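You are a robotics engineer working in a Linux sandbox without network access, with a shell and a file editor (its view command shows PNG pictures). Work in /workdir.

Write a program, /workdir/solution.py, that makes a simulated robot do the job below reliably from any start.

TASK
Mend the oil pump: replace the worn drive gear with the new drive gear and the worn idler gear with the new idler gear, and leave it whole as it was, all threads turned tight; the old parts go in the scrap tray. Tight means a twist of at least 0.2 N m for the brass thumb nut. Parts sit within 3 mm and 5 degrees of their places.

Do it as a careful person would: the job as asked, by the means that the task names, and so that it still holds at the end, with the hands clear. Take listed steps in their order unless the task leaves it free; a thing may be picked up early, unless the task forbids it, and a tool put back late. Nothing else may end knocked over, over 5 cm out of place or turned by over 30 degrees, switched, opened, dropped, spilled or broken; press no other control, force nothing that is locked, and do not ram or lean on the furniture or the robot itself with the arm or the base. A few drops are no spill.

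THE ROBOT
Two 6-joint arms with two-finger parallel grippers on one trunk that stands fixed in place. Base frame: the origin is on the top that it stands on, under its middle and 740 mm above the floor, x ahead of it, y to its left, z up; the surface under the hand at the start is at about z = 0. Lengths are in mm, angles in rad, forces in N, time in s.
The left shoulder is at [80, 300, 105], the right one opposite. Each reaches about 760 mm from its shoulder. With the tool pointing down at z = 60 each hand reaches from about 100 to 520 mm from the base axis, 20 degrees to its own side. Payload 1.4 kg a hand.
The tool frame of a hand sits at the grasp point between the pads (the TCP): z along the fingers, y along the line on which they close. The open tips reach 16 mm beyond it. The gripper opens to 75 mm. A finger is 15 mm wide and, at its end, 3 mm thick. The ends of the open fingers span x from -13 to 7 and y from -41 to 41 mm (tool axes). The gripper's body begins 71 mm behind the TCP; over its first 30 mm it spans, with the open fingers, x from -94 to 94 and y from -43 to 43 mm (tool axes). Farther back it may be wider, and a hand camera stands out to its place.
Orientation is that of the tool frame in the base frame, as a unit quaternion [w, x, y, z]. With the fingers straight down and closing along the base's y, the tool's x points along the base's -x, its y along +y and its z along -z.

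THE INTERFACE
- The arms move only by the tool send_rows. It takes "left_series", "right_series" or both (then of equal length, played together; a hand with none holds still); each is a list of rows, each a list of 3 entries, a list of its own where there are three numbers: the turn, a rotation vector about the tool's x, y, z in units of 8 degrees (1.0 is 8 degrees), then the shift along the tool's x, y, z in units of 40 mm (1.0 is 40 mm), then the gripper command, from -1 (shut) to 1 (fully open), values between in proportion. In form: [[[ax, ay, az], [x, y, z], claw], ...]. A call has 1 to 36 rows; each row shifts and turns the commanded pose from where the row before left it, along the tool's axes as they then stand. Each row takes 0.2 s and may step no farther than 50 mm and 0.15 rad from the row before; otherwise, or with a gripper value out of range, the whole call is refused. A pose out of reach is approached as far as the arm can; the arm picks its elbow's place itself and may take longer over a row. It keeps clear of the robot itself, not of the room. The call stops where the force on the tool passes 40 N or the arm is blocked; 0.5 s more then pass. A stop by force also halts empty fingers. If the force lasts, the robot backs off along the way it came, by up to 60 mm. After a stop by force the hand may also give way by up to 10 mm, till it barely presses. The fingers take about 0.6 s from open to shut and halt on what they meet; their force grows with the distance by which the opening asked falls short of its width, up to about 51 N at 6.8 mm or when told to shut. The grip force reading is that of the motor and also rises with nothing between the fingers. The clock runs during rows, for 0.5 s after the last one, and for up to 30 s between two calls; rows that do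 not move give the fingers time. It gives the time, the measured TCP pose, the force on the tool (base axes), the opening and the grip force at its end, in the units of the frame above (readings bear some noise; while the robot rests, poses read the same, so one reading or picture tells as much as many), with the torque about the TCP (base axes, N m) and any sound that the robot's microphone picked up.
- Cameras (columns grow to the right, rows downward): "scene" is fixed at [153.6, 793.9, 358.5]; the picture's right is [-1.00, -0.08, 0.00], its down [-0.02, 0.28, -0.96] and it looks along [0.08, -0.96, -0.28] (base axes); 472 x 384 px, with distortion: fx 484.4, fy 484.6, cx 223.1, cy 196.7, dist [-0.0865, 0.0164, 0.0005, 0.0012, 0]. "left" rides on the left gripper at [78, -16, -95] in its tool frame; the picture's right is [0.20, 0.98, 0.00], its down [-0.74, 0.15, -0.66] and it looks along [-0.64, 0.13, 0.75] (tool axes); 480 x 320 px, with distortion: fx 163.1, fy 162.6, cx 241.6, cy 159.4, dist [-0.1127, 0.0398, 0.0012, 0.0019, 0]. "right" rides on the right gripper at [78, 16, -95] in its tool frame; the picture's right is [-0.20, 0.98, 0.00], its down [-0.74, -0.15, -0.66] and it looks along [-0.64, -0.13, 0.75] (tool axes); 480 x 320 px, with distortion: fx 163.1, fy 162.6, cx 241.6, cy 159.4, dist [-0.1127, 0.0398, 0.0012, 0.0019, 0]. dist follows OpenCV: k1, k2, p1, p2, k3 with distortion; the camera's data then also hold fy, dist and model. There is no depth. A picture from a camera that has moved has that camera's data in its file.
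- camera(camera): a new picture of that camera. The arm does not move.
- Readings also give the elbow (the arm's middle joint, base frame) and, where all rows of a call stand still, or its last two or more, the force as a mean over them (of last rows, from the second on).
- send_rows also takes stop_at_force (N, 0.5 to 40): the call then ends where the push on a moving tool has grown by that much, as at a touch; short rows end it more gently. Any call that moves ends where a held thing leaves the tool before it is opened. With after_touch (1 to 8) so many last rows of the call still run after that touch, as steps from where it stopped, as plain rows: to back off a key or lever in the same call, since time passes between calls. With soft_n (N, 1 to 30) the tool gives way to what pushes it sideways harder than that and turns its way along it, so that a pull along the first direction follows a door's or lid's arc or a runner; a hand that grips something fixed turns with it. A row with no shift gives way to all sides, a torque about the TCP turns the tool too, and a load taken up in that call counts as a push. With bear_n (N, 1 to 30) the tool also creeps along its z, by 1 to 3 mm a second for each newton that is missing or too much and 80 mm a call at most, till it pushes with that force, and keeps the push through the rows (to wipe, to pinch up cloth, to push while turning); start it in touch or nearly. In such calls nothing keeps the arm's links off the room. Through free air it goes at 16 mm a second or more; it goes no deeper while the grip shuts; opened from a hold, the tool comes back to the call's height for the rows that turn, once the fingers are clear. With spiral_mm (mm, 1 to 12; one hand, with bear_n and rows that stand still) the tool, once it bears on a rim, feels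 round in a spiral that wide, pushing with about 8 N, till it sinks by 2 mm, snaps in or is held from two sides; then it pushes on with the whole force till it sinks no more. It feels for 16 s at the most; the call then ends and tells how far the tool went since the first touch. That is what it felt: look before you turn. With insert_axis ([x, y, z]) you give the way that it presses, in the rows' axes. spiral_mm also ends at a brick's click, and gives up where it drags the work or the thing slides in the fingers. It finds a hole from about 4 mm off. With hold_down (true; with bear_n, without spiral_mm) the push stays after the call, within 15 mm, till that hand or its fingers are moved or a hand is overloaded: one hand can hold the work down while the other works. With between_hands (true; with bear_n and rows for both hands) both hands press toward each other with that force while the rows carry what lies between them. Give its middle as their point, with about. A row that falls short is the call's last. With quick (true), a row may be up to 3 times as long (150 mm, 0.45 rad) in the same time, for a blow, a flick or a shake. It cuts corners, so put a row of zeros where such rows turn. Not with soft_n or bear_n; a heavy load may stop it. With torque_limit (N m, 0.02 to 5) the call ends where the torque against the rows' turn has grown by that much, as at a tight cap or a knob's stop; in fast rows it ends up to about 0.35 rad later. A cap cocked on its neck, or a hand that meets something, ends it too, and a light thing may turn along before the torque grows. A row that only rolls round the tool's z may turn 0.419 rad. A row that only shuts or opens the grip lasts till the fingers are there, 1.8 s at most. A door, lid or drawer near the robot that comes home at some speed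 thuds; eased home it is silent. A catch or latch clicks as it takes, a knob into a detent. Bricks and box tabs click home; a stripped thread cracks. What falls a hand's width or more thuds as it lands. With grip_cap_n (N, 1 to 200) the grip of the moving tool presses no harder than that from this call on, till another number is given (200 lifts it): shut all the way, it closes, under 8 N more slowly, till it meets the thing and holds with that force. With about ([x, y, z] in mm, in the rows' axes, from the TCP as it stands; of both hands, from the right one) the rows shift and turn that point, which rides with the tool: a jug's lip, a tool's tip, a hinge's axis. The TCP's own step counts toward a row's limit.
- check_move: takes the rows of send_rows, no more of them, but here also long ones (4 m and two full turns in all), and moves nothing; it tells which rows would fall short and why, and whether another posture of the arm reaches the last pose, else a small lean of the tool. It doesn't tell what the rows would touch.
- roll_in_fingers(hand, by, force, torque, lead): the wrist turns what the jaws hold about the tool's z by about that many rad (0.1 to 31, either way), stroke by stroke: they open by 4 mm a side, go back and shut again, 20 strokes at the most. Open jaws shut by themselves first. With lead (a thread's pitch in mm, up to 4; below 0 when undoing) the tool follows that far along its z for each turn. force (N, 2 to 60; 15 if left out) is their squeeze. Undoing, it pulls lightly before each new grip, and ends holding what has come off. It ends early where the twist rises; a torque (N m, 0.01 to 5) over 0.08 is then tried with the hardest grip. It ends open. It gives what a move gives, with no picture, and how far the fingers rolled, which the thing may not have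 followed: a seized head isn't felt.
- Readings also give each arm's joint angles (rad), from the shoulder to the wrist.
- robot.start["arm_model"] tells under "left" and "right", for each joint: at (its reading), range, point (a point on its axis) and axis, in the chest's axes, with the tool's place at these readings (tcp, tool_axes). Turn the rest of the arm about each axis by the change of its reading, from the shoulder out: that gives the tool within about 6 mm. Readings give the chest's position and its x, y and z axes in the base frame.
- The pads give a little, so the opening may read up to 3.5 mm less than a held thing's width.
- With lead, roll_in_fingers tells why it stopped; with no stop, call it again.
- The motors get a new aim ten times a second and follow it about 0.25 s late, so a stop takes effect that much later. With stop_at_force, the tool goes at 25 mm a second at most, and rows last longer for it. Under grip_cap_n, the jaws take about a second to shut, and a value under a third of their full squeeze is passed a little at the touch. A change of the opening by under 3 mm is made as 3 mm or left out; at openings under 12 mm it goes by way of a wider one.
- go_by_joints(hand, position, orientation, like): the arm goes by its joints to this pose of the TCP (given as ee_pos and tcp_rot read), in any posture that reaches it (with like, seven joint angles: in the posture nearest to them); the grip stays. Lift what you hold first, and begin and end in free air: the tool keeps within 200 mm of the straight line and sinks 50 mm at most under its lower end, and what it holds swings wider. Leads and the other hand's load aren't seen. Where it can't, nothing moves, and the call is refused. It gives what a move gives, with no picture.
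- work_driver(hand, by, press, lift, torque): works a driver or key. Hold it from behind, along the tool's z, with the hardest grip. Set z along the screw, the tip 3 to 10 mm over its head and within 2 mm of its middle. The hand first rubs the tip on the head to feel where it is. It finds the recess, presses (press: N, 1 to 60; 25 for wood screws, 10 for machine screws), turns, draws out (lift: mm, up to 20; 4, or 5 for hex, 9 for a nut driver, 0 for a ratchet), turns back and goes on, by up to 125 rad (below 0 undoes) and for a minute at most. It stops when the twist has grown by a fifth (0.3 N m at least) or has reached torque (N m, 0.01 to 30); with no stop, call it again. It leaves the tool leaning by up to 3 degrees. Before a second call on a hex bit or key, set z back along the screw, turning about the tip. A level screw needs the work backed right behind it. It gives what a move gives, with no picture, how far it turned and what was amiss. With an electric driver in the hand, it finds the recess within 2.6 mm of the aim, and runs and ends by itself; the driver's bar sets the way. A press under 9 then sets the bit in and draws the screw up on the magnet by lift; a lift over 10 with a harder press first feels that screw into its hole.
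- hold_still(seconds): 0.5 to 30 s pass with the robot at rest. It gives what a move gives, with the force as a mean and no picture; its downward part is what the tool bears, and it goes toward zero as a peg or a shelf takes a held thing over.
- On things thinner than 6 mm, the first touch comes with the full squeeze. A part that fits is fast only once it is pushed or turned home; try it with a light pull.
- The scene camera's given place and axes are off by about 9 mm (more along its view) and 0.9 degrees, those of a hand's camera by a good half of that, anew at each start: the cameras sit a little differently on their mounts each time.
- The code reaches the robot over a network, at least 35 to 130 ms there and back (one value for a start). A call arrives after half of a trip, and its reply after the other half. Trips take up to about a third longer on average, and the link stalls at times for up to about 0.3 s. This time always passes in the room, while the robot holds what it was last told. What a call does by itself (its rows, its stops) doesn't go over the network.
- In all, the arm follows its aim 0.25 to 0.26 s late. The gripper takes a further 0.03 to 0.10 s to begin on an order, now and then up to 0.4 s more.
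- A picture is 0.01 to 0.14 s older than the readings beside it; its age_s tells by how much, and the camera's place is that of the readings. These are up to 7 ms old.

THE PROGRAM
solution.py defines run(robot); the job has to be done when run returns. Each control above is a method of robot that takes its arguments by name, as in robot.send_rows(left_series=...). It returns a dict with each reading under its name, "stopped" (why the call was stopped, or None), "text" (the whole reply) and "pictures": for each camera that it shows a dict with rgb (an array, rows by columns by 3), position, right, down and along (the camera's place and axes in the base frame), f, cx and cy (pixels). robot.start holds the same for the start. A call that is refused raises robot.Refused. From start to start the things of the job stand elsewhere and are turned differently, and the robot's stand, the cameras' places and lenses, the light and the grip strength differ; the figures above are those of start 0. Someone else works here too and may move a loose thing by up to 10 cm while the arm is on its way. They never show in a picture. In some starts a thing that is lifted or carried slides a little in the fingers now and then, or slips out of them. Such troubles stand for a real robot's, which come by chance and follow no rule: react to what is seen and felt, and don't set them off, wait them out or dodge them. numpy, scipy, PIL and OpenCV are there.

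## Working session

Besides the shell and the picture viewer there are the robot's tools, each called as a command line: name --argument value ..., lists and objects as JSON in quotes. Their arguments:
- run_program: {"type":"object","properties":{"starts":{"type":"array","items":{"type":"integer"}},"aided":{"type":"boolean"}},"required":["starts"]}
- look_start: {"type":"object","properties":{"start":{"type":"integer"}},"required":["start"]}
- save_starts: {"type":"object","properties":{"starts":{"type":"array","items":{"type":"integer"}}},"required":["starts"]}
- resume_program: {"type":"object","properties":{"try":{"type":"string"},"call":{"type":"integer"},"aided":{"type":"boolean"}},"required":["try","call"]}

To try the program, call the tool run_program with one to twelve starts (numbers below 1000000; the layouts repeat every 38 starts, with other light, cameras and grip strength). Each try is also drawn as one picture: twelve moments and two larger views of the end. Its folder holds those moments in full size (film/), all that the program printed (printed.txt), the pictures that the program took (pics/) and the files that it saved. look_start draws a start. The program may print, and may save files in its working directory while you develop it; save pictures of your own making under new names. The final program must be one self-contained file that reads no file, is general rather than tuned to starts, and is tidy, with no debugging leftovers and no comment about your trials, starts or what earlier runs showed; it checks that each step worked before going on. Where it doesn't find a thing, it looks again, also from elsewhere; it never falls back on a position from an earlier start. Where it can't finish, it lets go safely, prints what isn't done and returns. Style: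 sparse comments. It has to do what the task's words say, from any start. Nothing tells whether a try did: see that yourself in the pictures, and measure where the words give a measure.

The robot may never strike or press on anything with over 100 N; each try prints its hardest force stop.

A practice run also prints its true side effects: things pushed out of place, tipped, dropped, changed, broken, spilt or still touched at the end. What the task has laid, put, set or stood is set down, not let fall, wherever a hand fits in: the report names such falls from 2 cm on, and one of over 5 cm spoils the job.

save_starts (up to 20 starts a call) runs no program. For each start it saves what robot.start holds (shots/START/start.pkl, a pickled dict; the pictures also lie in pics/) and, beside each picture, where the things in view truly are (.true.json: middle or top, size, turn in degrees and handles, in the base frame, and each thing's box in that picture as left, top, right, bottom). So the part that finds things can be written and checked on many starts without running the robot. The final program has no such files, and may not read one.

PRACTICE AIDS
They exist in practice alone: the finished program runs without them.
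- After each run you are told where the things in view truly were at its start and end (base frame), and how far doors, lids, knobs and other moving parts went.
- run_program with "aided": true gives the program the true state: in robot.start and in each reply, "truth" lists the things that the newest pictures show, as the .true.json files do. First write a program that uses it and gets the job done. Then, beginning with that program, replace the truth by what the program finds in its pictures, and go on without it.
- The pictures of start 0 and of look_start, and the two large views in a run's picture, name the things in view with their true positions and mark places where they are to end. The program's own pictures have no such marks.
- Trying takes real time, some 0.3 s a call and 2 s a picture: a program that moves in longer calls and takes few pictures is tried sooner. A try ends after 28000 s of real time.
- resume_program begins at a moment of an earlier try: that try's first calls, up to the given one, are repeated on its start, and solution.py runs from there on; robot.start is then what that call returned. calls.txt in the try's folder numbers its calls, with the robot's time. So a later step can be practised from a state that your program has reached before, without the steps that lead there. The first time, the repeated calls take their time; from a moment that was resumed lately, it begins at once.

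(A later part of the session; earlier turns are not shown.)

run_program --starts '[1073,1074,1075,1076,1077,1078,1079,1080,1081,1082,1083,1084]'

```text
start 1073: the program ran to its end; ended at 982 s after 522 calls; force stops 0; side effects: none; picture: runs/071_start1073/film.png
truly, at the start (base frame, mm): new drive gear middle [262.0, 120.0, 34.0], turned -112.0 degrees; new idler gear middle [387.0, 12.0, 25.0], turned -4.0 degrees; pump cover middle [320.0, -100.0, 79.0], turned -90.0 degrees; brass thumb nut middle [320.0, -38.0, 95.0], turned -90.0 degrees; brass thumb nut middle [320.0, -162.0, 95.0], turned -90.0 degrees; worn drive gear middle [320.0, -84.0, 69.0], turned -90.0 degrees; scrap tray top [243.0, -336.0, 4.0], turned -83.0 degrees; scrap tray middle [243.0, -336.0, 15.0], turned -83.0 degrees; leaflet middle [578.0, -108.0, 133.0], turned -76.0 degrees; exhaust valve box middle [60.0, -500.0, 14.0], turned -96.0 degrees
truly, at the end (base frame, mm): new drive gear middle [320.0, -84.0, 69.0], turned -125.0 degrees; new idler gear middle [320.0, -116.0, 60.0], turned 71.0 degrees; pump cover middle [320.0, -100.0, 79.0], turned -90.0 degrees; brass thumb nut middle [320.0, -38.0, 95.0], turned 84.0 degrees; brass thumb nut middle [320.0, -162.0, 95.0], turned 3.0 degrees; worn drive gear middle [231.0, -369.0, 38.0], turned 133.0 degrees; worn idler gear middle [260.0, -305.0, 29.0], turned 17.0 degrees; scrap tray top [243.0, -336.0, 4.0], turned -83.0 degrees; scrap tray middle [243.0, -336.0, 15.0], turned -83.0 degrees; exhaust valve box middle [60.0, -500.0, 14.0], turned -96.0 degrees
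A thumb nut is tight: the twist reads 0.49 N m.
A thumb nut is tight: the twist reads 0.46 N m.
The pump is mended.

start 1074: the program ran to its end; ended at 1088 s after 651 calls; force stops 0; side effects: none; picture: runs/071_start1074/film.png
truly, at the start (base frame, mm): new drive gear middle [370.0, 206.0, 34.0], turned 101.0 degrees; new idler gear middle [149.0, 178.0, 25.0], turned -138.0 degrees; pump cover middle [220.0, 0.0, 79.0], turned -90.0 degrees; brass thumb nut middle [220.0, 62.0, 95.0], turned -90.0 degrees; brass thumb nut middle [220.0, -62.0, 95.0], turned -90.0 degrees; worn drive gear middle [220.0, 16.0, 69.0], turned -90.0 degrees; scrap tray top [274.0, -277.0, 4.0], turned -121.0 degrees; scrap tray middle [274.0, -277.0, 15.0], turned -121.0 degrees; leaflet middle [558.0, -73.0, 133.0], turned -92.0 degrees
truly, at the end (base frame, mm): new drive gear middle [220.0, 16.0, 69.0], turned 55.0 degrees; pump cover middle [220.0, 1.0, 79.0], turned -90.0 degrees; brass thumb nut middle [220.0, 62.0, 95.0], turned 15.0 degrees; brass thumb nut middle [220.0, -62.0, 95.0], turned 20.0 degrees; worn drive gear middle [243.0, -292.0, 38.0], turned -155.0 degrees; worn idler gear middle [303.0, -261.0, 29.0], turned 5.0 degrees; scrap tray top [274.0, -277.0, 4.0], turned -121.0 degrees; scrap tray middle [274.0, -277.0, 15.0], turned -121.0 degrees; exhaust valve box middle [-40.0, -400.0, 14.0], turned -96.0 degrees
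Trying to fit the new idler gear: the new idler gear is not where it was
A thumb nut is tight: the twist reads 0.53 N m.
A thumb nut is tight: the twist reads 0.50 N m.
The pump is mended.

start 1075: the program ran to its end; ended at 1339 s after 659 calls; force stops 1, the hardest at 42 N; side effects: none; picture: runs/071_start1075/film.png
truly, at the start (base frame, mm): new drive gear middle [411.0, 233.0, 34.0], turned -154.0 degrees; new idler gear middle [420.0, 66.0, 25.0], turned -89.0 degrees; pump cover middle [320.0, -150.0, 79.0], turned -90.0 degrees; brass thumb nut middle [320.0, -88.0, 95.0], turned -90.0 degrees; brass thumb nut middle [320.0, -212.0, 95.0], turned -90.0 degrees; worn drive gear middle [320.0, -134.0, 69.0], turned -90.0 degrees; scrap tray top [263.0, -376.0, 4.0], turned -97.0 degrees; scrap tray middle [263.0, -376.0, 15.0], turned -97.0 degrees; leaflet middle [624.0, -23.0, 133.0], turned -72.0 degrees; exhaust valve box middle [60.0, -550.0, 14.0], turned -96.0 degrees
truly, at the end (base frame, mm): new drive gear middle [320.0, -134.0, 69.0], turned 162.0 degrees; new idler gear middle [320.0, -166.0, 60.0], turned -37.0 degrees; pump cover middle [320.0, -150.0, 79.0], turned -90.0 degrees; brass thumb nut middle [320.0, -88.0, 95.0], turned 28.0 degrees; brass thumb nut middle [320.0, -212.0, 95.0], turned 12.0 degrees; worn drive gear middle [255.0, -347.0, 38.0], turned -141.0 degrees; worn idler gear middle [278.0, -411.0, 29.0], turned -101.0 degrees; scrap tray top [263.0, -377.0, 4.0], turned -97.0 degrees; scrap tray middle [263.0, -377.0, 15.0], turned -97.0 degrees; exhaust valve box middle [60.0, -550.0, 14.0], turned -96.0 degrees
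Trying to take the cover off: the cover slipped out
Trying to scrap the worn drive gear: the worn drive gear slipped out
Trying to scrap the worn drive gear: the worn drive gear is stuck
Trying to fit the new drive gear: the new drive gear slipped out
A thumb nut is tight: the twist reads 0.52 N m.
A thumb nut is tight: the twist reads 0.48 N m.
The pump is mended.

start 1076: the program ran to its end; ended at 2122 s after 1638 calls; force stops 0; side effects: none; picture: runs/071_start1076/film.png
truly, at the start (base frame, mm): new drive gear middle [125.0, 30.0, 19.0], turned 7.0 degrees; new idler gear middle [112.0, -80.0, 25.0], turned -165.0 degrees; pump cover middle [170.0, -100.0, 79.0], turned -90.0 degrees; brass thumb nut middle [170.0, -38.0, 95.0], turned -90.0 degrees; brass thumb nut middle [170.0, -162.0, 95.0], turned -90.0 degrees; worn drive gear middle [170.0, -84.0, 69.0], turned -90.0 degrees; scrap tray top [228.0, -403.0, 4.0], turned -69.0 degrees; scrap tray middle [228.0, -403.0, 15.0], turned -69.0 degrees; leaflet middle [411.0, -69.0, 133.0], turned -87.0 degrees
truly, at the end (base frame, mm): new drive gear middle [170.0, -84.0, 69.0], turned -46.0 degrees; new idler gear middle [170.0, -116.0, 60.0], turned 27.0 degrees; pump cover middle [170.0, -100.0, 79.0], turned -89.0 degrees; brass thumb nut middle [170.0, -38.0, 95.0], turned 43.0 degrees; brass thumb nut middle [170.0, -162.0, 95.0], turned 34.0 degrees; worn drive gear middle [237.0, -372.0, 38.0], turned 138.0 degrees; worn idler gear middle [223.0, -438.0, 29.0], turned 160.0 degrees; scrap tray top [228.0, -403.0, 4.0], turned -69.0 degrees; scrap tray middle [228.0, -403.0, 15.0], turned -69.0 degrees; exhaust valve box middle [-90.0, -500.0, 14.0], turned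 -96.0 degrees; leaflet middle [411.0, -69.0, 133.0], turned -87.0 degrees
Trying to fit the new idler gear: the new idler gear is not where it was
Trying to fit the new idler gear: the left hand would have no way back
Trying to fit the new idler gear: the left hand would have no way back
Trying to fit the new idler gear: the left hand would have no way back
Trying to fit the new idler gear: the left hand would have no way back
Trying to fit the new idler gear: cannot reach the new idler gear
Trying to fit the new idler gear: the left hand would have no way back
Trying to fit the new idler gear: no free way for the left hand
A thumb nut is tight: the twist reads 0.47 N m.
A thumb nut is tight: the twist reads 0.52 N m.
The pump is mended.

start 1077: the program ran to its end; ended at 946 s after 519 calls; force stops 0; side effects: none; picture: runs/071_start1077/film.png
truly, at the start (base frame, mm): new drive gear middle [383.0, 80.0, 34.0], turned 116.0 degrees; new idler gear middle [230.0, 274.0, 25.0], turned -100.0 degrees; pump cover middle [270.0, -100.0, 79.0], turned -90.0 degrees; brass thumb nut middle [270.0, -38.0, 95.0], turned -90.0 degrees; brass thumb nut middle [270.0, -162.0, 95.0], turned -90.0 degrees; scrap tray top [245.0, -361.0, 4.0], turned -73.0 degrees; scrap tray middle [245.0, -361.0, 15.0], turned -73.0 degrees; leaflet middle [557.0, -110.0, 133.0], turned -100.0 degrees
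truly, at the end (base frame, mm): new drive gear middle [270.0, -84.0, 69.0], turned 54.0 degrees; new idler gear middle [270.0, -116.0, 60.0], turned -108.0 degrees; pump cover middle [271.0, -100.0, 79.0], turned -90.0 degrees; brass thumb nut middle [270.0, -38.0, 95.0], turned 50.0 degrees; worn drive gear middle [240.0, -398.0, 38.0], turned 129.0 degrees; worn idler gear middle [255.0, -330.0, 29.0], turned -81.0 degrees; scrap tray top [245.0, -361.0, 4.0], turned -73.0 degrees; scrap tray middle [245.0, -361.0, 15.0], turned -73.0 degrees; exhaust valve box middle [10.0, -500.0, 14.0], turned -96.0 degrees
A thumb nut is tight: the twist reads 0.48 N m.
A thumb nut is tight: the twist reads 0.68 N m.
The pump is mended.

start 1078: the program ran to its end; ended at 1405 s after 718 calls; force stops 0; side effects: none; picture: runs/071_start1078/film.png
truly, at the start (base frame, mm): new drive gear middle [193.0, 205.0, 34.0], turned 93.0 degrees; new idler gear middle [325.0, 70.0, 25.0], turned 60.0 degrees; pump cover middle [220.0, 0.0, 79.0], turned -90.0 degrees; brass thumb nut middle [220.0, 62.0, 95.0], turned -90.0 degrees; brass thumb nut middle [220.0, -62.0, 95.0], turned -90.0 degrees; worn drive gear middle [220.0, 16.0, 69.0], turned -90.0 degrees; scrap tray top [240.0, -258.0, 4.0], turned -78.0 degrees; scrap tray middle [240.0, -258.0, 15.0], turned -78.0 degrees; leaflet middle [543.0, 87.0, 133.0], turned -86.0 degrees
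truly, at the end (base frame, mm): new drive gear middle [220.0, 16.0, 69.0], turned -18.0 degrees; pump cover middle [220.0, -1.0, 79.0], turned -90.0 degrees; brass thumb nut middle [220.0, 62.0, 95.0], turned -25.0 degrees; brass thumb nut middle [220.0, -62.0, 95.0], turned 58.0 degrees; worn drive gear middle [222.0, -234.0, 38.0], turned 179.0 degrees; worn idler gear middle [266.0, -282.0, 29.0], turned -114.0 degrees; scrap tray top [240.0, -259.0, 4.0], turned -78.0 degrees; scrap tray middle [240.0, -259.0, 15.0], turned -78.0 degrees; exhaust valve box middle [-40.0, -400.0, 14.0], turned -96.0 degrees
A thumb nut is tight: the twist reads 0.48 N m.
A thumb nut is tight: the twist reads 0.55 N m.
The pump is mended.

start 1079: the program ran to its end; ended at 1147 s after 616 calls; force stops 0; side effects: none; picture: runs/071_start1079/film.png
truly, at the start (base frame, mm): new drive gear middle [265.0, 327.0, 34.0], turned -155.0 degrees; new idler gear middle [98.0, 101.0, 25.0], turned -66.0 degrees; pump cover middle [220.0, -50.0, 79.0], turned -90.0 degrees; brass thumb nut middle [220.0, 12.0, 95.0], turned -90.0 degrees; brass thumb nut middle [220.0, -112.0, 95.0], turned -90.0 degrees; scrap tray top [299.0, -317.0, 4.0], turned -71.0 degrees; scrap tray middle [299.0, -317.0, 15.0], turned -71.0 degrees; leaflet middle [513.0, 24.0, 133.0], turned -96.0 degrees
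truly, at the end (base frame, mm): new drive gear middle [220.0, -34.0, 69.0], turned 54.0 degrees; pump cover middle [221.0, -50.0, 79.0], turned -90.0 degrees; brass thumb nut middle [220.0, 12.0, 95.0], turned -64.0 degrees; brass thumb nut middle [220.0, -112.0, 95.0], turned 51.0 degrees; worn drive gear middle [272.0, -296.0, 38.0], turned 160.0 degrees; worn idler gear middle [324.0, -340.0, 29.0], turned -167.0 degrees; scrap tray top [299.0, -317.0, 4.0], turned -71.0 degrees; scrap tray middle [299.0, -317.0, 15.0], turned -71.0 degrees; exhaust valve box middle [-40.0, -450.0, 14.0], turned -96.0 degrees
Trying to unscrew a thumb nut: the thumb nut slipped out
A thumb nut is tight: the twist reads 0.54 N m.
A thumb nut is tight: the twist reads 0.47 N m.
The pump is mended.

start 1080: the program ran to its end; ended at 1027 s after 569 calls; force stops 0; side effects: none; picture: runs/071_start1080/film.png
truly, at the start (base frame, mm): new drive gear middle [231.0, -183.0, 34.0], turned 75.0 degrees; pump cover middle [320.0, -150.0, 79.0], turned -90.0 degrees; brass thumb nut middle [320.0, -88.0, 95.0], turned -90.0 degrees; brass thumb nut middle [320.0, -212.0, 95.0], turned -90.0 degrees; worn drive gear middle [320.0, -134.0, 69.0], turned -90.0 degrees; scrap tray top [275.0, -388.0, 4.0], turned -115.0 degrees; leaflet middle [576.0, -206.0, 133.0], turned -98.0 degrees; scrap tray middle [275.0, -388.0, 15.0], turned -115.0 degrees; exhaust valve box middle [60.0, -550.0, 14.0], turned -96.0 degrees
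truly, at the end (base frame, mm): new drive gear middle [320.0, -134.0, 69.0], turned 54.0 degrees; new idler gear middle [320.0, -166.0, 60.0], turned 143.0 degrees; pump cover middle [320.0, -150.0, 79.0], turned -90.0 degrees; brass thumb nut middle [320.0, -88.0, 95.0], turned -18.0 degrees; brass thumb nut middle [320.0, -212.0, 95.0], turned 30.0 degrees; worn drive gear middle [271.0, -355.0, 38.0], turned -126.0 degrees; worn idler gear middle [278.0, -424.0, 29.0], turned -57.0 degrees; scrap tray top [275.0, -388.0, 4.0], turned -115.0 degrees; scrap tray middle [275.0, -388.0, 15.0], turned -115.0 degrees; exhaust valve box middle [60.0, -550.0, 14.0], turned -96.0 degrees
A thumb nut is tight: the twist reads 0.62 N m.
Trying to screw a thumb nut tight: the thumb nut is not where it was
A thumb nut is tight: the twist reads 0.47 N m.
The pump is mended.

start 1081: the program ran to its end; ended at 2171 s after 1020 calls; force stops 0; side effects: none; picture: runs/071_start1081/film.png
truly, at the start (base frame, mm): new drive gear middle [3.0, 90.0, 34.0], turned -14.0 degrees; new idler gear middle [84.0, 72.0, 25.0], turned -159.0 degrees; pump cover middle [170.0, -100.0, 79.0], turned -90.0 degrees; brass thumb nut middle [170.0, -38.0, 95.0], turned -90.0 degrees; brass thumb nut middle [170.0, -162.0, 95.0], turned -90.0 degrees; worn drive gear middle [170.0, -84.0, 69.0], turned -90.0 degrees; scrap tray top [238.0, -338.0, 4.0], turned -60.0 degrees; leaflet middle [530.0, -186.0, 133.0], turned -86.0 degrees; scrap tray middle [238.0, -338.0, 15.0], turned -60.0 degrees
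truly, at the end (base frame, mm): new drive gear middle [170.0, -84.0, 69.0], turned -53.0 degrees; new idler gear middle [170.0, -116.0, 60.0], turned -145.0 degrees; pump cover middle [340.0, -438.0, 9.0], turned -165.0 degrees; brass thumb nut middle [300.0, -99.0, 8.0], turned 76.0 degrees; brass thumb nut middle [358.0, -210.0, 8.0], turned -40.0 degrees; worn drive gear middle [240.0, -307.0, 38.0], turned 153.0 degrees; worn idler gear middle [240.0, -373.0, 29.0], turned -141.0 degrees; scrap tray top [238.0, -338.0, 4.0], turned -60.0 degrees; scrap tray middle [238.0, -338.0, 15.0], turned -60.0 degrees; exhaust valve box middle [-90.0, -500.0, 14.0], turned -96.0 degrees; leaflet middle [530.0, -186.0, 133.0], turned -86.0 degrees
Trying to unscrew a thumb nut: the thumb nut slipped out
Trying to take the cover off: the cover slipped out
Trying to fit the new idler gear: the new idler gear slipped out
Trying to fit the new idler gear: no place to set the new idler gear down
Trying to put the cover on: cannot reach the cover
Trying to put the cover on: cannot reach the cover
Trying to put the cover on: cannot reach the cover
Trying to put the cover on: cannot reach the cover
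Trying to put the cover on: cannot reach the cover
Trying to put the cover on: cannot reach the cover
Trying to put the cover on: cannot reach the cover
Trying to put the cover on: cannot reach the cover
Trying to put the cover on: cannot reach the cover
Trying to put the cover on: cannot reach the cover
Trying to put the cover on: cannot reach the cover
Trying to put the cover on: cannot reach the cover
Trying to put the cover on: cannot reach the cover
Trying to put the cover on: cannot reach the cover
Trying to put the cover on: cannot reach the cover
Trying to put the cover on: cannot reach the cover
Trying to put the cover on: cannot reach the cover
Trying to put the cover on: cannot reach the cover
Trying to put the cover on: cannot reach the cover
Trying to put the cover on: cannot reach the cover
Not done: put the cover on; screw a thumb nut tight; screw a thumb nut tight; see that the pump is whole

start 1082: the program ran to its end; ended at 1235 s after 641 calls; force stops 0; side effects: none; picture: runs/071_start1082/film.png
truly, at the start (base frame, mm): new drive gear middle [357.0, 137.0, 34.0], turned 42.0 degrees; new idler gear middle [138.0, 143.0, 25.0], turned -23.0 degrees; pump cover middle [220.0, -50.0, 79.0], turned -90.0 degrees; brass thumb nut middle [220.0, 12.0, 95.0], turned -90.0 degrees; brass thumb nut middle [220.0, -112.0, 95.0], turned -90.0 degrees; worn drive gear middle [220.0, -34.0, 69.0], turned -90.0 degrees; scrap tray top [244.0, -373.0, 4.0], turned -112.0 degrees; leaflet middle [545.0, -166.0, 133.0], turned -76.0 degrees; scrap tray middle [244.0, -373.0, 15.0], turned -112.0 degrees
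truly, at the end (base frame, mm): new drive gear middle [220.0, -34.0, 69.0], turned -54.0 degrees; pump cover middle [220.0, -50.0, 79.0], turned -90.0 degrees; brass thumb nut middle [220.0, 12.0, 95.0], turned 14.0 degrees; brass thumb nut middle [220.0, -112.0, 95.0], turned 114.0 degrees; worn drive gear middle [215.0, -393.0, 38.0], turned 131.0 degrees; worn idler gear middle [271.0, -355.0, 29.0], turned -85.0 degrees; scrap tray top [244.0, -373.0, 4.0], turned -112.0 degrees; scrap tray middle [244.0, -373.0, 15.0], turned -112.0 degrees; exhaust valve box middle [-40.0, -450.0, 14.0], turned -96.0 degrees
Trying to unscrew a thumb nut: the thumb nut slipped out
A thumb nut is tight: the twist reads 0.57 N m.
Trying to screw a thumb nut tight: the thumb nut slipped out
A thumb nut is tight: the twist reads 0.61 N m.
The pump is mended.

start 1083: the program ran to its end; ended at 1114 s after 635 calls; force stops 0; side effects: none; picture: runs/071_start1083/film.png
truly, at the start (base frame, mm): new drive gear middle [315.0, 219.0, 34.0], turned 169.0 degrees; new idler gear middle [180.0, 62.0, 25.0], turned 165.0 degrees; pump cover middle [220.0, -50.0, 79.0], turned -90.0 degrees; brass thumb nut middle [220.0, 12.0, 95.0], turned -90.0 degrees; brass thumb nut middle [220.0, -112.0, 95.0], turned -90.0 degrees; scrap tray top [239.0, -243.0, 4.0], turned 14.0 degrees; scrap tray middle [239.0, -243.0, 15.0], turned 14.0 degrees; leaflet middle [547.0, 3.0, 133.0], turned -95.0 degrees
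truly, at the end (base frame, mm): new drive gear middle [220.0, -34.0, 69.0], turned -54.0 degrees; pump cover middle [220.0, -50.0, 79.0], turned -90.0 degrees; brass thumb nut middle [220.0, 12.0, 95.0], turned 5.0 degrees; brass thumb nut middle [220.0, -112.0, 95.0], turned 34.0 degrees; worn drive gear middle [274.0, -254.0, 38.0], turned -145.0 degrees; scrap tray top [239.0, -243.0, 4.0], turned 14.0 degrees; scrap tray middle [239.0, -243.0, 15.0], turned 14.0 degrees; exhaust valve box middle [-40.0, -450.0, 14.0], turned -96.0 degrees
Trying to fit the new drive gear: the new drive gear slipped out
A thumb nut is tight: the twist reads 0.50 N m.
A thumb nut is tight: the twist reads 0.51 N m.
The pump is mended.

start 1084: the program ran to its end; ended at 870 s after 506 calls; force stops 0; side effects: none; picture: runs/071_start1084/film.png
truly, at the start (base frame, mm): new drive gear middle [327.0, -13.0, 34.0], turned -94.0 degrees; new idler gear middle [126.0, 68.0, 25.0], turned 101.0 degrees; pump cover middle [270.0, -150.0, 79.0], turned -90.0 degrees; brass thumb nut middle [270.0, -88.0, 95.0], turned -90.0 degrees; brass thumb nut middle [270.0, -212.0, 95.0], turned -90.0 degrees; worn drive gear middle [270.0, -134.0, 69.0], turned -90.0 degrees; scrap tray top [300.0, -428.0, 4.0], turned -88.0 degrees; scrap tray middle [300.0, -428.0, 15.0], turned -88.0 degrees; leaflet middle [603.0, -182.0, 133.0], turned -95.0 degrees
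truly, at the end (base frame, mm): new drive gear middle [270.0, -134.0, 69.0], turned -54.0 degrees; new idler gear middle [270.0, -166.0, 60.0], turned 108.0 degrees; pump cover middle [271.0, -150.0, 79.0], turned -90.0 degrees; brass thumb nut middle [270.0, -88.0, 95.0], turned 16.0 degrees; brass thumb nut middle [270.0, -212.0, 95.0], turned -10.0 degrees; worn drive gear middle [283.0, -400.0, 38.0], turned 176.0 degrees; worn idler gear middle [320.0, -458.0, 29.0], turned -37.0 degrees; scrap tray top [300.0, -428.0, 4.0], turned -88.0 degrees; scrap tray middle [300.0, -428.0, 15.0], turned -88.0 degrees; exhaust valve box middle [10.0, -550.0, 14.0], turned -96.0 degrees
A thumb nut is tight: the twist reads 0.55 N m.
A thumb nut is tight: the twist reads 0.56 N m.
The pump is mended.
```

```bash
cd /workdir && ls runs/071_start1081 | head; ls runs/071_start1081/pics | wc -l; cat runs/071_start1081/printed.txt | uniq -c | head -30; head -5 runs/071_start1081/calls.txt | cut -c1-200; cat tools/near.py; cat tools/verify.py
```

```text
calls.txt
film
film.png
pics
printed.txt
solution.py
516
      1 Trying to unscrew a thumb nut: the thumb nut slipped out
      1 Trying to take the cover off: the cover slipped out
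      1 Trying to fit the new idler gear: the new idler gear slipped out
      1 Trying to fit the new idler gear: no place to set the new idler gear down
     20 Trying to put the cover on: cannot reach the cover
      1 Not done: put the cover on; screw a thumb nut tight; screw a thumb nut tight; see that the pump is whole
1 2.0 s send_rows
2 4.0 s send_rows
3 4.8 s send_rows
4 4.9 s camera
5 5.9 s send_rows
"""near.py RUN x y z first_call [count]: crops of the program's own pictures round a point."""
from dev import *
run=sys.argv[1];P=np.array(list(map(float,sys.argv[2:5])));first=int(sys.argv[5]);count=int(sys.argv[6]) if len(sys.argv)>6 else 8
last=int(sys.argv[7]) if len(sys.argv)>7 else 1e9
L=[]
for f in glob.glob(f'/workdir/runs/{run}/pics/*.json'):
    n=int(f.split('/')[-1].split('_')[0])
    if n<first or n>last or 'true' in f: continue
    j=json.load(open(f));j['rgb']=cv2.imread(f[:-5]+'.png')[...,::-1];p=Picture(j);p.rgb=j["rgb"];c=p.project(P)
    if p.shows(c,25): L.append((norm(p.eye-P),n,p,c))
L.sort(key=lambda r:r[0]);ims=[];seen=[]
for d,n,p,c in L:
    if any(norm(p.eye-e)<25 for e in seen): continue
    seen.append(p.eye);r=50;c=np.clip(c,r,p.size-r).astype(int)
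    im=cv2.resize(p.rgb[c[1]-r:c[1]+r,c[0]-r:c[0]+r],None,fx=3,fy=3,interpolation=cv2.INTER_CUBIC);cv2.putText(im,f'{n} d{d:.0f}',(3,14),0,.5,(255,0,0),1);ims.append(im)
    if len(ims)==count: break
while len(ims)%4: ims.append(0*ims[0])
cv2.imwrite('/workdir/view/a.png',np.vstack([np.hstack(ims[i:i+4]) for i in range(0,len(ims),4)])[...,::-1])
"""verify.py RUN_PREFIX x,y ...: for each try, the last look at the open pump with a gear in the fingers, and the last look of all."""
from dev import *
runs=sorted(glob.glob(f'/workdir/runs/{sys.argv[1]}_*'));places=[tuple(map(float,a.split(','))) for a in sys.argv[2:]]
def load_pic(f):
    j=json.load(open(f));rgb=cv2.imread(f[:-5]+'.png')[...,::-1];p=Picture(dict(j,rgb=rgb));p.rgb=rgb;return p
def cut(p,P,r,text):
    c=np.clip(p.project(P),r,p.size-r).astype(int)
    im=cv2.resize((255*(p.rgb[c[1]-r:c[1]+r,c[0]-r:c[0]+r]/255.)**.7).astype(np.uint8),(280,280),interpolation=cv2.INTER_CUBIC)
    cv2.putText(im,text,(3,14),0,.5,(255,0,0),1);return im
A,B=[],[]
for run,(x,y) in zip(runs,places):
    fs=sorted((f for f in glob.glob(run+'/pics/*.json') if 'true' not in f and 'scene' not in f),key=lambda f:int(f.split('/')[-1].split('_')[0]))
    ps=[load_pic(f) for f in fs[-60:]];idler=np.array([x,y-16,69])
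    low=[i for i in range(len(ps)-18) if norm((ps[i].eye-idler)[:2])<130 and 120<ps[i].eye[2]<197 and ps[i].shows(ps[i].project(idler),40)
         and norm(ps[i].project(idler)-[240,150])<45]
    i=low[-1]
    A.append(cut(ps[i],idler+[0,10,0],55,run[-9:]+' open'))
    p=max(ps[-3:],key=lambda p:-unit(p.eye-idler)[2]);B.append(cut(p,np.array([x,y,85]),70,run[-9:]+' end'))
def rows(L):
    L=L+[0*L[0]]*(-len(L)%5);return np.vstack([np.hstack(L[i:i+5]) for i in range(0,len(L),5)])
cv2.imwrite('/workdir/view/a.png',rows(A)[...,::-1]);cv2.imwrite('/workdir/view/b.png',rows(B)[...,::-1])
```

View /workdir/runs/071_start1081/film.png

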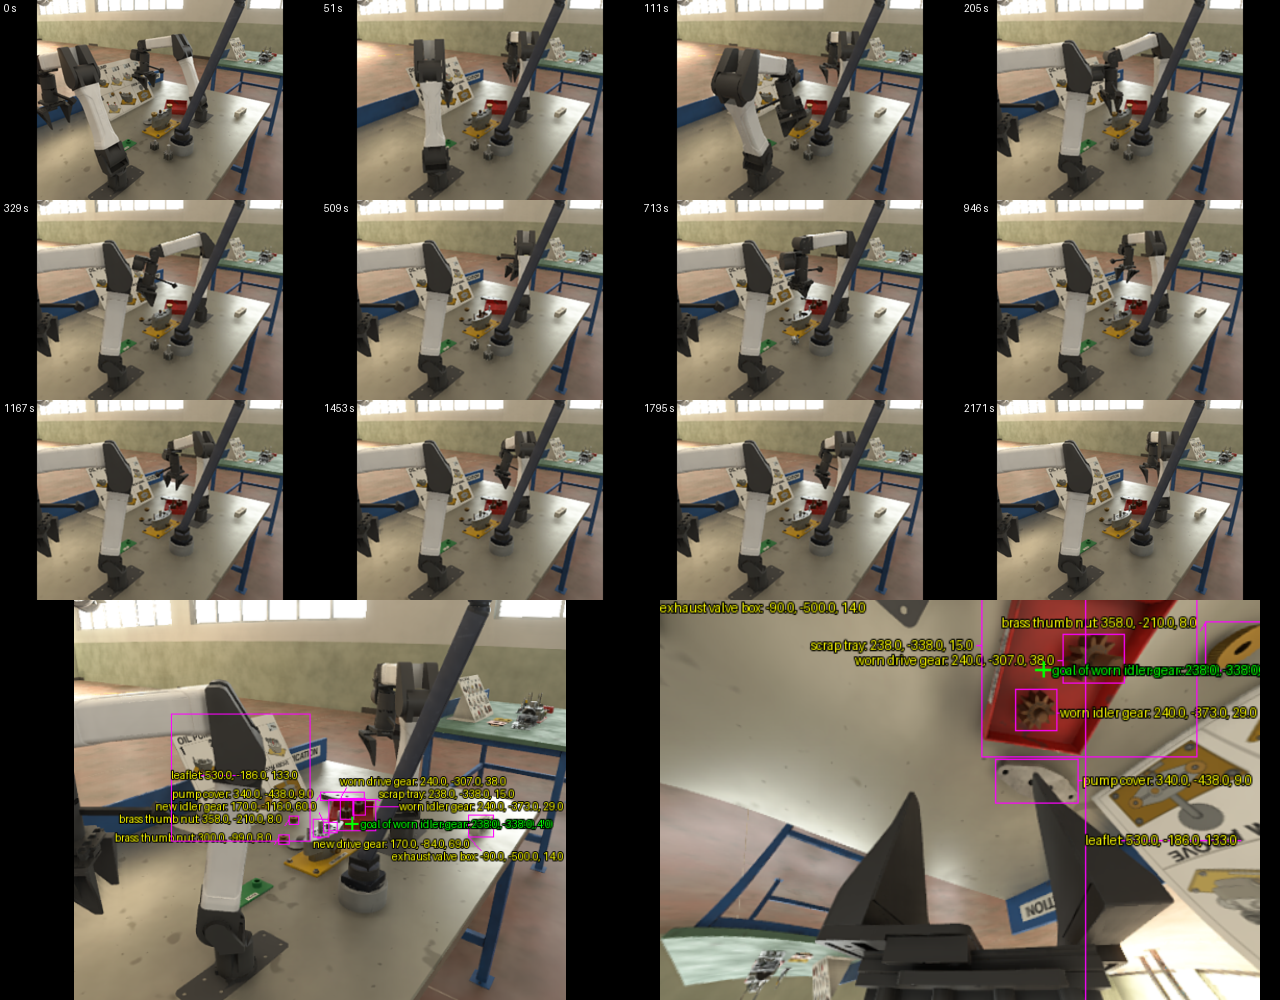

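```bash
cd /workdir && sed -n 1,200p src/e_parts.py
```

```text
# ---------------------------------------------------------------- the pump's parts

STUDS = (62.0, -62.0)
BORES = {"drive": 16.0, "idler": -16.0}
LENGTHS = {"drive": 68.0, "idler": 49.0}
GEAR_SEAT, DECK, NUT_SEAT, STUD_TOP = 35.0, 69.0, 87.2, 97.0
STUB, GEAR_FACE, TOOTH, PITCH = 10.0, 33.7, np.pi / 5, 1.25
BODY = hull(*(disc(27, 0, y) for y in BORES.values()), *(disc(12, 0, y) for y in STUDS))
BOLTS = [(x, y) for x in (-38.55, 38.55) for y in (-83.35, 83.35)]


def pocket_rim(y):
    edges = rim(disc(19.15, 0, y), DECK, DARK_IN, 1.5)
    return edges[edges.points[:, 1] / y > 0.03]


def teeth():
    flank = np.array([[12.05, 2.5], [15.5, 2.0], [18.8, 0.75]])
    tooth = np.vstack([flank * [1, -1], flank[::-1]])
    outline = np.vstack([tooth @ spin(k * TOOTH)[:2, :2].T for k in range(10)])
    return Shape([(outline, STUB, GEAR_FACE, ANY)], spacing=1.2)


def shaft(length):
    return Shape([(disc(5.5), 0, STUB, ANY), (disc(5.5), GEAR_FACE, length - 0.7, ANY)], spacing=1.2)


PLATE = Shape([(box(-49.5, 49.5, -94.05, 94.05), 1.3, 7.9, YELLOW_IN)]
              + [(disc(5.5, *at), 8, 13, None) for at in BOLTS],
              [rim(box(-47.6, -37.05, -35.3, 35.3), 8.1, YELLOW_OUT)]
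              + [rim(disc(7.47, *at), 9.15, YELLOW_OUT, 1.5) for at in BOLTS], spacing=2.5)
HOUSING = Shape([(BODY, 8, DECK, None), (box(-50, 0, -10, 10), 20, 44, None), (box(0, 80, -6, 6), 15, 44, None),
                 (disc(24, 75), 10, 16, None)] + [(disc(4, 0, y), DECK, STUD_TOP, None) for y in STUDS],
                [rim(BODY, DECK)] + [pocket_rim(y) for y in BORES.values()],
                [(disc(19.2, 0, y), GEAR_SEAT + STUB) for y in BORES.values()])
PUMP = [(PLATE, np.eye(4)), (HOUSING, np.eye(4))]
COVER = [(Shape([(BODY, 0, 10.2, ANY)] + [(disc(12.4, 0, y), 10.2, 18.2, ANY) for y in BORES.values()]
                + [(disc(10.5, 0, y), 10.2, 18.2, ANY) for y in STUDS],
                [rim(disc(7.1, 0, BORES["idler"]), 18.5, YELLOW_IN, 1), rim(disc(6.1, 0, BORES["drive"]), 18.2, ANY, 1)]
                + [rim(disc(4.45, 0, y), 18.2, ANY, 1) for y in STUDS], spacing=2.0), np.eye(4))]
PLUG = np.c_[disc(4, 0, BORES["idler"])[::6], np.full(8, 18.5)]
NUT = [(Shape([(disc(13.55), 6.45, 16, BRASS)], [rim(disc(4), z, DARK_IN, 1) for z in (-0.1, 16)], spacing=1.2),
        np.eye(4)), (Shape([(disc(8), 0, 6.45, ANY)], spacing=1.2), np.eye(4))]
GEARS = {kind: [(teeth(), np.eye(4)), (shaft(length), np.eye(4))] for kind, length in LENGTHS.items()}


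def placed(parts, pose):
    return [(shape, pose @ inner) for shape, inner in parts]


CLOSED = PUMP + placed(COVER, frame([0, 0, DECK]))
CLOSED += [part for y in STUDS for part in placed(NUT, frame([0, y, NUT_SEAT]))]
TRAY = [(Shape([(box(-75, 75, -65, 65), 0, 30, RED_IN)], holes=[(box(-70, 70, -60, 60), 4)], spacing=3.0), np.eye(4))]
LEAFLET_SLOPE = 137 / 270
WHOLE_LEAFLET, LEAFLET = (  # the second leaves out the front foot, which is hard to make out
    [(Shape([(np.array([[x, 0], [205, 0], [150, 270], [137, 270], [x, x / LEAFLET_SLOPE]]), -220, 220, None)]),
      frame(axes=rot([np.pi / 2, 0, 0])))] for x in (1, 22))
POLE = [(Shape([(disc(54, -2), 0, 45, None), (disc(42, -2), 45, 80, None), (disc(30, -15), 80, 130, None),
                (disc(25, -40), 130, 250, None)]), np.eye(4))]
STAND = np.vstack([beads([-20, 0, 100], [-150, 0, 520], 42, 42)]
                  + [beads([60, side * 210, 0], [60, side * 390, 0], 52, 52) for side in (1, -1)])
PINCH = np.array([-1.0, 0.0, 7.0])

# height: over the foot, where the pads' point PINCH is put; short, along: the fingers stop short of it, or beside it
Hold = namedtuple("Hold", "height width opening short along", defaults=(0.0, 0.0))
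BY_RIM, BY_SIDES, BY_BOSS = Hold(12.5, 27.0, 43.0), Hold(11.5, 54.0, OPEN), Hold(19.0, 24.8, 41.0, 0.0, BORES["idler"])
BY_SHAFT, BY_TEETH, BY_FACES = Hold(45.7, 11.0, 27.0), Hold(22.0, 37.0, 53.0), Hold(22.0, 23.7, 40.0, 15.5)

# rise: by so much the grip is shallower; roll, skew: about the axis of a thing that lies on its side, and across it
Grasp = namedtuple("Grasp", "arm turn lean hold rise roll skew", defaults=(0.0, 0.0, 0.0))

# like: the least likeness at which it counts as seen; tilts: those at which it is looked for, first and then;
# stages: tilts at which it is set down on its way to upright; perches: where it can stand in the pump (y, z)
Kind = namedtuple("Kind", "parts holds weight like tilts stages perches")
ANY_TILT = range(15, 166, 15)
GEAR_TILTS = (0,), (*ANY_TILT, 180)
IN_POCKETS = list(itertools.product(BORES.values(), (GEAR_SEAT, DECK - STUB)))
ON_STUD = list(itertools.product(STUDS, (NUT_SEAT, 92, STUD_TOP)))
ON_STUDS = [(0, z) for z in (DECK, 78, 88, STUD_TOP)]
KINDS = {"nut": Kind(NUT, [BY_RIM], 0.6, 0.48, ((0, 180), ANY_TILT), (0, 22, 95, 105, 180), ON_STUD),
         "cover": Kind(COVER, [BY_SIDES], 2.0, 0.3, ((0,), (20, 40, 180)), (0,), ON_STUDS),
         "drive": Kind(GEARS["drive"], [BY_SHAFT, BY_TEETH], 1.7, 0.19, GEAR_TILTS, (0, 88, 120), IN_POCKETS),
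         "idler": Kind(GEARS["idler"], [BY_SHAFT, BY_TEETH], 1.6, 0.19, GEAR_TILTS, (0, 88, 120), IN_POCKETS),
         "tray": Kind(TRAY, [], 0.0, 0.45, (), (), [])}


class Thing:
    """A loose thing. Its pose is that of its foot and rides on an anchor (pump, tray or arm), if it has one."""

    def __init__(self, name, kind, hue, seat=None):
        self.name, self.kind, self.hue, self.seat = name, kind, hue, seat
        vars(self).update(KINDS[kind]._asdict())
        self.cloud = np.vstack([shape.cloud for shape, _ in self.parts])
        self.dots = np.c_[self.cloud, np.zeros(len(self.cloud))]
        self.middle = np.array([0, 0, 22.0 if kind in GEARS else 10.0])
        self.phases = [upright([0, 0, 0], k * TOOTH / 3) for k in ((0, 1, -1) if kind in GEARS else [0])]
        self.anchor, self.local, self.lost = None, np.eye(4), True
        self.hold = None
        self.misses, self.failed, self.signs = [], [], np.zeros((2, 2))

    @property
    def pose(self):
        return self.local if self.anchor is None else self.anchor.pose @ self.local

    @property
    def place(self):
        return apply(self.pose, self.middle)

    @property
    def top(self):
        return apply(self.pose, self.cloud)[:, 2].max()

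    @property
    def shapes(self):
        return placed(self.parts, self.pose)

    @property
    def tilted(self):
        return self.pose[2, 2] < 0.95

    @property
    def spacing(self):
        """The middles of two such things can't be closer than this."""
        return 0.63 * self.holds[-1].width

    def set(self, pose, anchor=None):
        self.anchor, self.lost = anchor, False
        self.local = pose if anchor is None else inv(anchor.pose) @ pose

    def lose(self):
        self.set(self.pose)
        self.lost = True

    def overturned(self, pose):
        """The pose that looks much the same: the cover end for end, a gear or nut with its shaft the other way."""
        if self.kind == "cover":
            return pose @ upright([0, 0, 0], np.pi)
        body = self.parts[0][0]
        return pose @ frame((body.low[2] + body.high[2]) * UP, rot([np.pi, 0, 0]))

    def floor(self, pose):
        return apply(pose, self.cloud)[:, 2].min()

    def resting(self, place, axes):
        """The pose with these axes in which the middle is over a place and the lowest point level with it."""
        return frame([*(place[:2] - axes[:2] @ self.middle), place[2] - self.floor(frame(axes=axes))], axes)

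    def lies(self, pose):
        return abs(pose[2, 2]) < 0.95 and self.kind != "cover"

    def turns(self, pose):
        return (0.0, np.pi) if self.lies(pose) or self.kind == "cover" else np.arange(16) * np.pi / 8

    def manners(self, hold, leeway):
        """The holds, rises, rolls and skews with which it may be taken where it is."""
        body, slants = self.parts[0][0], [(0, 0)]
        if self.lies(self.pose):
            slants += [(roll, 0) for roll in (0.35, -0.35, 0.7, -0.7)]
            slants += [(0, skew) for skew in (0.4, -0.4, 0.8, -0.8) if leeway and hold is self.holds[-1]]
        play = (hold.opening - hold.width) * max(1 - leeway / 26, 0.45)
        for (roll, skew), rise in itertools.product(slants, (0, 4, 7) if self.tilted else [0]):
            width = hold.width * np.cos(skew) + (body.high - body.low)[2] * abs(np.sin(skew))
            yield Hold(hold.height, width, width + play), rise, roll, skew
        if hold is BY_TEETH and abs(self.pose[2, 2]) < 0.3:
            yield BY_FACES, 0, 0, np.pi / 2
        if hold is BY_SIDES and leeway:
            yield BY_BOSS, 0, 0, 0

    def tool(self, grasp, pose=None, back=0.0):
        """The tool's pose for a grasp, or drawn back from it. If the thing lies, turn and lean count to its foot."""
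        pose, (_, turn, lean, hold, rise, roll, skew) = self.pose if pose is None else pose, grasp
        if self.kind == "cover":
            tool = pose @ pointing([0, hold.along, hold.height], turn + np.pi / 2, lean)
        elif self.lies(pose):
            heading = turn + skew + np.arctan2(*-pose[1::-1, 2])
            tool = pointing(apply(pose, hold.height * UP), heading, lean * np.cos(turn))
        else:
            tool = pointing(apply(pose, hold.height * UP), turn, lean)
        tool = nudged(tool, np.r_[0, 0, 0, roll * pose[:3, 2]]) @ frame(-PINCH - hold.short * UP)
        rise += max(self.floor(pose) + 2.5 - apply(tool, Finger.TIP)[:, 2].min(), 0)
        up = unit(UP - tool[2, 1] * tool[:3, 1])
        return shifted(tool, rise * up + back * unit(up - tool[:3, 2]))

    def setback(self, grasp, pose):
        """The added cost of a grasp like one that has failed; endless once two have."""
        tool = self.tool(grasp, pose)
        count = sum(arm is grasp.arm and norm(gap(tool, failed) / np.repeat([80, 0.4], 3)) < 1
                    for arm, failed in self.failed)
        return 4 * count if count < 2 else np.inf
```

```bash
cd /workdir && cat src/g_shop.py
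```

```text
# ---------------------------------------------------------------- the workplace, and moving about in it

VANTAGES = [(215, 305, -60), (230, 300, 0), (230, 245, 55), (230, 170, 100), (190, 110, 150), (260, 90, 25)]
# ways across: the reach that the hand is drawn in to (None: by way of home), and whether it is set straight
WAYS = [(np.inf, False), (320, False), (240, False), (None, False), (400, True), (320, True), (240, True)]


class Workplace:
    """Knows where things are, and takes the hands from place to place without touching them."""

    def __init__(self, robot):
        self.robot = robot
        self.arms = [Arm(robot, side) for side in SIDES]
        self.survey, self.leaflet, self.fixtures = None, [], POLE
        self.plain = self.busy = None
        self.tray = Thing("scrap tray", "tray", red)
        self.things, self.active = [self.tray], None
        self.leeway = 0.0  # grows where a thing is hard to get at: narrows the fingers' play and the robot's margin

    def held_by(self, arm):
        return next((thing for thing in self.things if thing.anchor is arm), None)

    def shapes(self, *but):
        """Everything that is known, as (shape, pose)."""
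        loose = [shape for thing in self.things if thing not in but and not thing.lost for shape in thing.shapes]
        return self.fixtures + loose + (placed(PUMP, self.survey.pose) if self.survey and "pump" not in but else [])

    def set_leaflet_back(self, thing):
        """Where a thing seems to lie within the leaflet's foot, the leaflet must stand farther back."""
        for pose in self.leaflet:
            x, y, z = apply(inv(pose) @ thing.pose, thing.cloud).T
            back = (x - LEAFLET_SLOPE * z)[np.abs(y) < 212].max(initial=0)
            if 0 < back < 35:
                self.fixtures = POLE + placed(WHOLE_LEAFLET, pose @ frame([back, 0, 0]))

    def other(self, arm):
        return self.arms[1 - self.arms.index(arm)]

    def own_room(self, arm, q, balls):
        """About how far balls that ride on the tool are from where the robot keeps clear of itself."""
        read, other = carried(arm.chain.pose(q), balls), self.other(arm)
        pairs = ((arm.links(q - arm.errors, 3) + [0, 0, 0, 14], read[balls[:, 3] < 40]),
                 (np.vstack([other.links(self.home(other)) + [0, 0, 0, 25], STAND]), read[balls[:, 3] > 4]))
        return min((cdist(near[:, :3], body[:, :3]) - near[:, 3:] - body[:, 3]).min() for body, near in pairs)

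    def cramped(self, arm, q):
        """Whether the hand is close by the robot itself."""
        return self.own_room(arm, q, hand_balls(OPEN)) < 40

    def way_up(self, arm):
        """The step for each mm of rise: straight up, but close by the robot back the way that a leaning hand comes."""
        way = UP - self.cramped(arm, arm.q) * arm.pose[:3, 2]
        return way / way[2]

    def room(self, arm, q, balls, shapes):
        """The least distance from balls that ride on the tool to shapes, the bench and the robot itself."""
        true = carried(arm.pose_at(q), balls)
        return min((true[:, 2] - true[:, 3]).min(), clearance(true, shapes), self.own_room(arm, q, balls) + self.leeway)

    def cost(self, arm, poses, opening, shapes):
        """How awkward tool poses are for an arm; endless where it can't take them or would touch something."""
        costs, q = [], None
        for pose in poses:
            q = arm.solve(pose, q)
            miss = gap(arm.pose_at(q), pose)
            if norm(miss[:3]) > 1.5 or norm(miss[3:]) > 0.015 or q[2] < 0.5:
                return np.inf
            room = self.room(arm, q, hand_balls(opening), shapes)
            if room < 1:
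                return np.inf
            spare, reach = np.abs(q - arm.chain.limits).min(), arm.reach(pose[:3, 3]) / 400
            costs.append(12 / (room + 3) + 0.04 / spare + 0.1 * q[5] ** 2 + max(reach ** 2, reach ** 5))
        return np.mean(costs)

    @lru_cache
    def home(self, arm):
        outward = np.sign(arm.chain.foot[1]) * rad(45)
        return arm.solve(pointing(arm.chain.foot + spin(outward) @ [180, 0, 170], outward))

    def use(self, arm):
        """Sends the other arm out of this one's way."""
        if self.active is not None and self.active is not arm:
            self.cross(self.active, self.home(self.active))
        self.active = arm

    def travel(self, arm, goal):
        end = arm.solve(goal)
        if norm(gap(arm.pose_at(end), goal) / np.repeat([25, 0.6], 3)) > 1:
            raise Trouble(f"out of the {arm.side} arm's reach")
        if not self.held_by(arm) and self.route(arm, end, self.home(arm), hand_balls(OPEN), self.shapes())[0] < 2:
            raise Trouble(f"the {arm.side} hand would have no way back")
        self.use(arm)
        self.cross(arm, end)

    def route(self, arm, start, end, balls, shapes):
        """The room to spare on, and the corners of, a way across that clears things that may have been moved."""
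        def shunted(q, floor, reach=np.inf, straight=False):
            if reach is None:
                return np.r_[self.home(arm)[:5], q[5]]
            pose = arm.pose_at(q)
            if straight:
                pose, q = pointing(pose[:3, 3], arm.bearing(pose[:3, 3])), None
            out = (pose[:3, 3] - arm.chain.foot) * [1, 1, 0]
            by = UP * max(floor - carried(pose, balls)[:, 2].min(), 0) - unit(out) * max(norm(out) - reach, 0)
            return arm.solve(shifted(pose, by), q)

        step = gap(arm.pose_at(start), arm.pose_at(end))
        floors = ([0] if norm(step[:2]) < 30 and norm(step[3:]) < 0.3 else []) + [85, 105, 125, 145]
        best = -np.inf, None
        for way, floor in itertools.product(WAYS, floors):
            corners = [shunted(start, floor), *(shunted(q, floor, *way) for q in (start, end)), shunted(end, floor)]
            path = [q for a, b in zip(corners, corners[1:]) for q in arm.sweep(a, b, 15)]
            best = max(best, (min(self.room(arm, q, balls, shapes) for q in path), corners), key=by_score)
            if best[0] > 15 + self.leeway:
                break
        return best[0] - np.clip(self.room(arm, start, balls, shapes) - 2, -12, 0), best[1]

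    def cross(self, arm, end):
        """Goes up, across and down to joint readings."""
        held = self.held_by(arm)
        balls, shapes = hand_balls(round(arm.width)), self.shapes(held)
        if held:
            balls = np.vstack([balls, carried(held.local, held.dots)])
        spare, corners = self.route(arm, arm.q, end, balls, shapes)
        if spare < 0:
            raise Trouble(f"no free way for the {arm.side} hand")
        legs = [arm.sweep(a, b, 40) for a, b in zip(corners, corners[1:]) if np.abs(a - b).max() > 0.002]
        path = sum(legs, corners[:1])
        if held:
            path = self.lowered(arm, path, end, balls, shapes)
        path = arm.line(arm.q, path[0], 25) + path + path[-1:] + arm.line(path[-1], end, 25)
        self.must(arm, arm.follow(path, learn=True))

    def lowered(self, arm, path, end, balls, shapes):
        """The same way across, as low as there is room for, so that what slips out doesn't fall far."""
        loose = [thing for thing in self.things if thing.anchor not in (arm, self.survey)]
        poses, drops, order = [arm.pose_at(q) for q in path], np.zeros(len(path)), np.arange(len(path))
        for i, pose in enumerate(poses):
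            tops = [thing.top for thing in loose if norm((thing.place - pose[:3, 3])[:2]) < 140]
            for drop in np.arange(10, carried(pose, balls)[:, 2].min() - max([28, *tops]) - 14, 10):
                if self.room(arm, arm.solve(shifted(pose, -drop * UP), path[i]), balls, shapes) < 22:
                    break
                drops[i] = drop
        for i, q in ((0, arm.q), (-1, end)):
            drops[i] = min(drops[i], poses[i][2, 3] - arm.pose_at(q)[2, 3])
        drops = (drops + 24 * np.abs(order - order[:, None])).min(1)
        return [arm.solve(shifted(pose, -drop * UP), q) for pose, drop, q in zip(poses, drops, path)]

    def must(self, arm, done):
        """Goes on only if a move was done and what the hand held is still in it."""
        thing, why = self.held_by(arm), arm.reply["stopped"]
        if thing and why:
            arm.grip(0.0)
        if thing and arm.width < thing.hold.width - 6:
            thing.lose()
            arm.load = 0.0
            raise Trouble(f"the {thing.name} slipped out")
        if not done:
            raise Trouble(f"the {arm.side} arm was stopped: {why or 'out of reach'}")

    def shoot(self, arm):
        """A shot that also knows where the robot hides the bench."""
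        shot = arm.look()
        balls = [carried(each.pose, hand_balls(round(each.width))) for each in self.arms]
        shot.free = shot.uncovered(np.vstack(balls + [each.links(each.q) for each in self.arms]))
        return shot

    def look_round(self, aside=0.0):
        """Shots of the whole bench by both hands."""
        shots = []
        for arm in self.arms:
            self.use(arm)
            side = np.sign(arm.chain.foot[1])
            arm.grip(OPEN)
            for x, y, heading in VANTAGES:
                with suppress(Trouble):
                    self.travel(arm, pointing([x, side * y, 160], -side * (rad(heading) - aside), -0.1))
                    shots.append(self.shoot(arm))
        return shots

    def screened(self, points, camera):
        """The share of the points that the pump hides from a camera."""
        return hidden(points, camera[:3, 3], HOUSING, self.survey.pose).mean()

    def look_at(self, point, count, height=110, aside=0.0):
        """Shots from several sides of what rests at a point."""
        options, shapes, height = [], self.shapes(), max(height, point[2] + 80)
        stands = [(-70, 0, -0.1), (-30, 0, 0), (10, 0, 0), (30, 25, 0), (50, 0, 0.25), (110, 15, 0.2), (170, 25, 0.2)]
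        for arm, (back, z, lean), turn in itertools.product(self.arms, stands, np.arange(-1.6, 1.7, 0.4)):
            heading = arm.bearing(point) + turn + aside / 2
            pose = pointing(point * [1, 1, 0] + spin(heading) @ [-back, 0, height + z], heading, lean)
            cost = self.cost(arm, [pose, shifted(pose, -12 * UP)], OPEN, shapes)
            if cost < np.inf:
                camera, round_it = pose @ arm.mount, point + np.c_[disc(16)[::6], np.full(8, 22)]
                sight = camera[:3, 3] - point
                cost += norm(sight) / 60 + 4 * self.screened(round_it, camera) + 6 * max(unit(sight)[2] - 0.8, 0)
                options.append([cost + 0.3 * (arm is not self.active), arm, unit(sight), pose])
        shots = []
        while options and len(shots) < count:
            _, arm, sight, pose = options.pop(np.argmin([option[0] for option in options]))
            with suppress(Trouble):
                self.travel(arm, pose)
                arm.grip(OPEN)
                shots.append(self.shoot(arm))
            for option in options:
                option[0] += 3 * max(1 - norm(option[2] - sight) / 0.6, 0) + 2 * (option[1] is not arm)
        return shots

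    def known(self, shapes):
        """The bench's cells under the robot and these shapes."""
        bases = (np.abs(BENCH[..., 0] - 60) < 42) & (np.abs(np.abs(BENCH[..., 1]) - 300) < 107)
        return bases | footprint(shapes, 5)

    def deck(self):
        """The bench's cells under the pump's housing."""
        return footprint(placed(COVER, self.survey.pose), 6)

    def levels(self):
        """The height of what a thing would rest on at each cell."""
        tray = footprint([] if self.tray.lost else self.tray.shapes)
        covered = any(thing.kind == "cover" and thing.anchor is self.survey for thing in self.things)
        plate = footprint(placed(PUMP[:1], self.survey.pose))
        return np.select([self.deck(), plate, tray], [DECK + 14 * covered, 8, 4])

    def on_pump(self, thing):
        """Whether a thing is on the pump's housing or hard by it."""
        return (footprint(thing.shapes, 8) & self.deck()).any()

    def spots(self, thing, arms):
        """Free places on the bench for a thing that suit these arms, best first."""
        space = room_round(~self.plain | self.known(self.shapes(thing)))
        radius = 50 if thing.kind == "cover" else 18
        reach = np.array([arm.reach(BENCH) for arm in arms])
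        score = (space - radius).clip(None, 45) - 0.13 * apart(self.survey.pose[:3, 3])
        score -= 0.4 * (np.abs(reach - 275) - 40).clip(0).sum(0) + 0.6 * (130 - BENCH[..., 0]).clip(0)
        score -= 1000 * (space < min(radius + 12, 40))
        return [BENCH[cell] for cell in peaks(score, 8, 30) if score[cell] > -500], space
```

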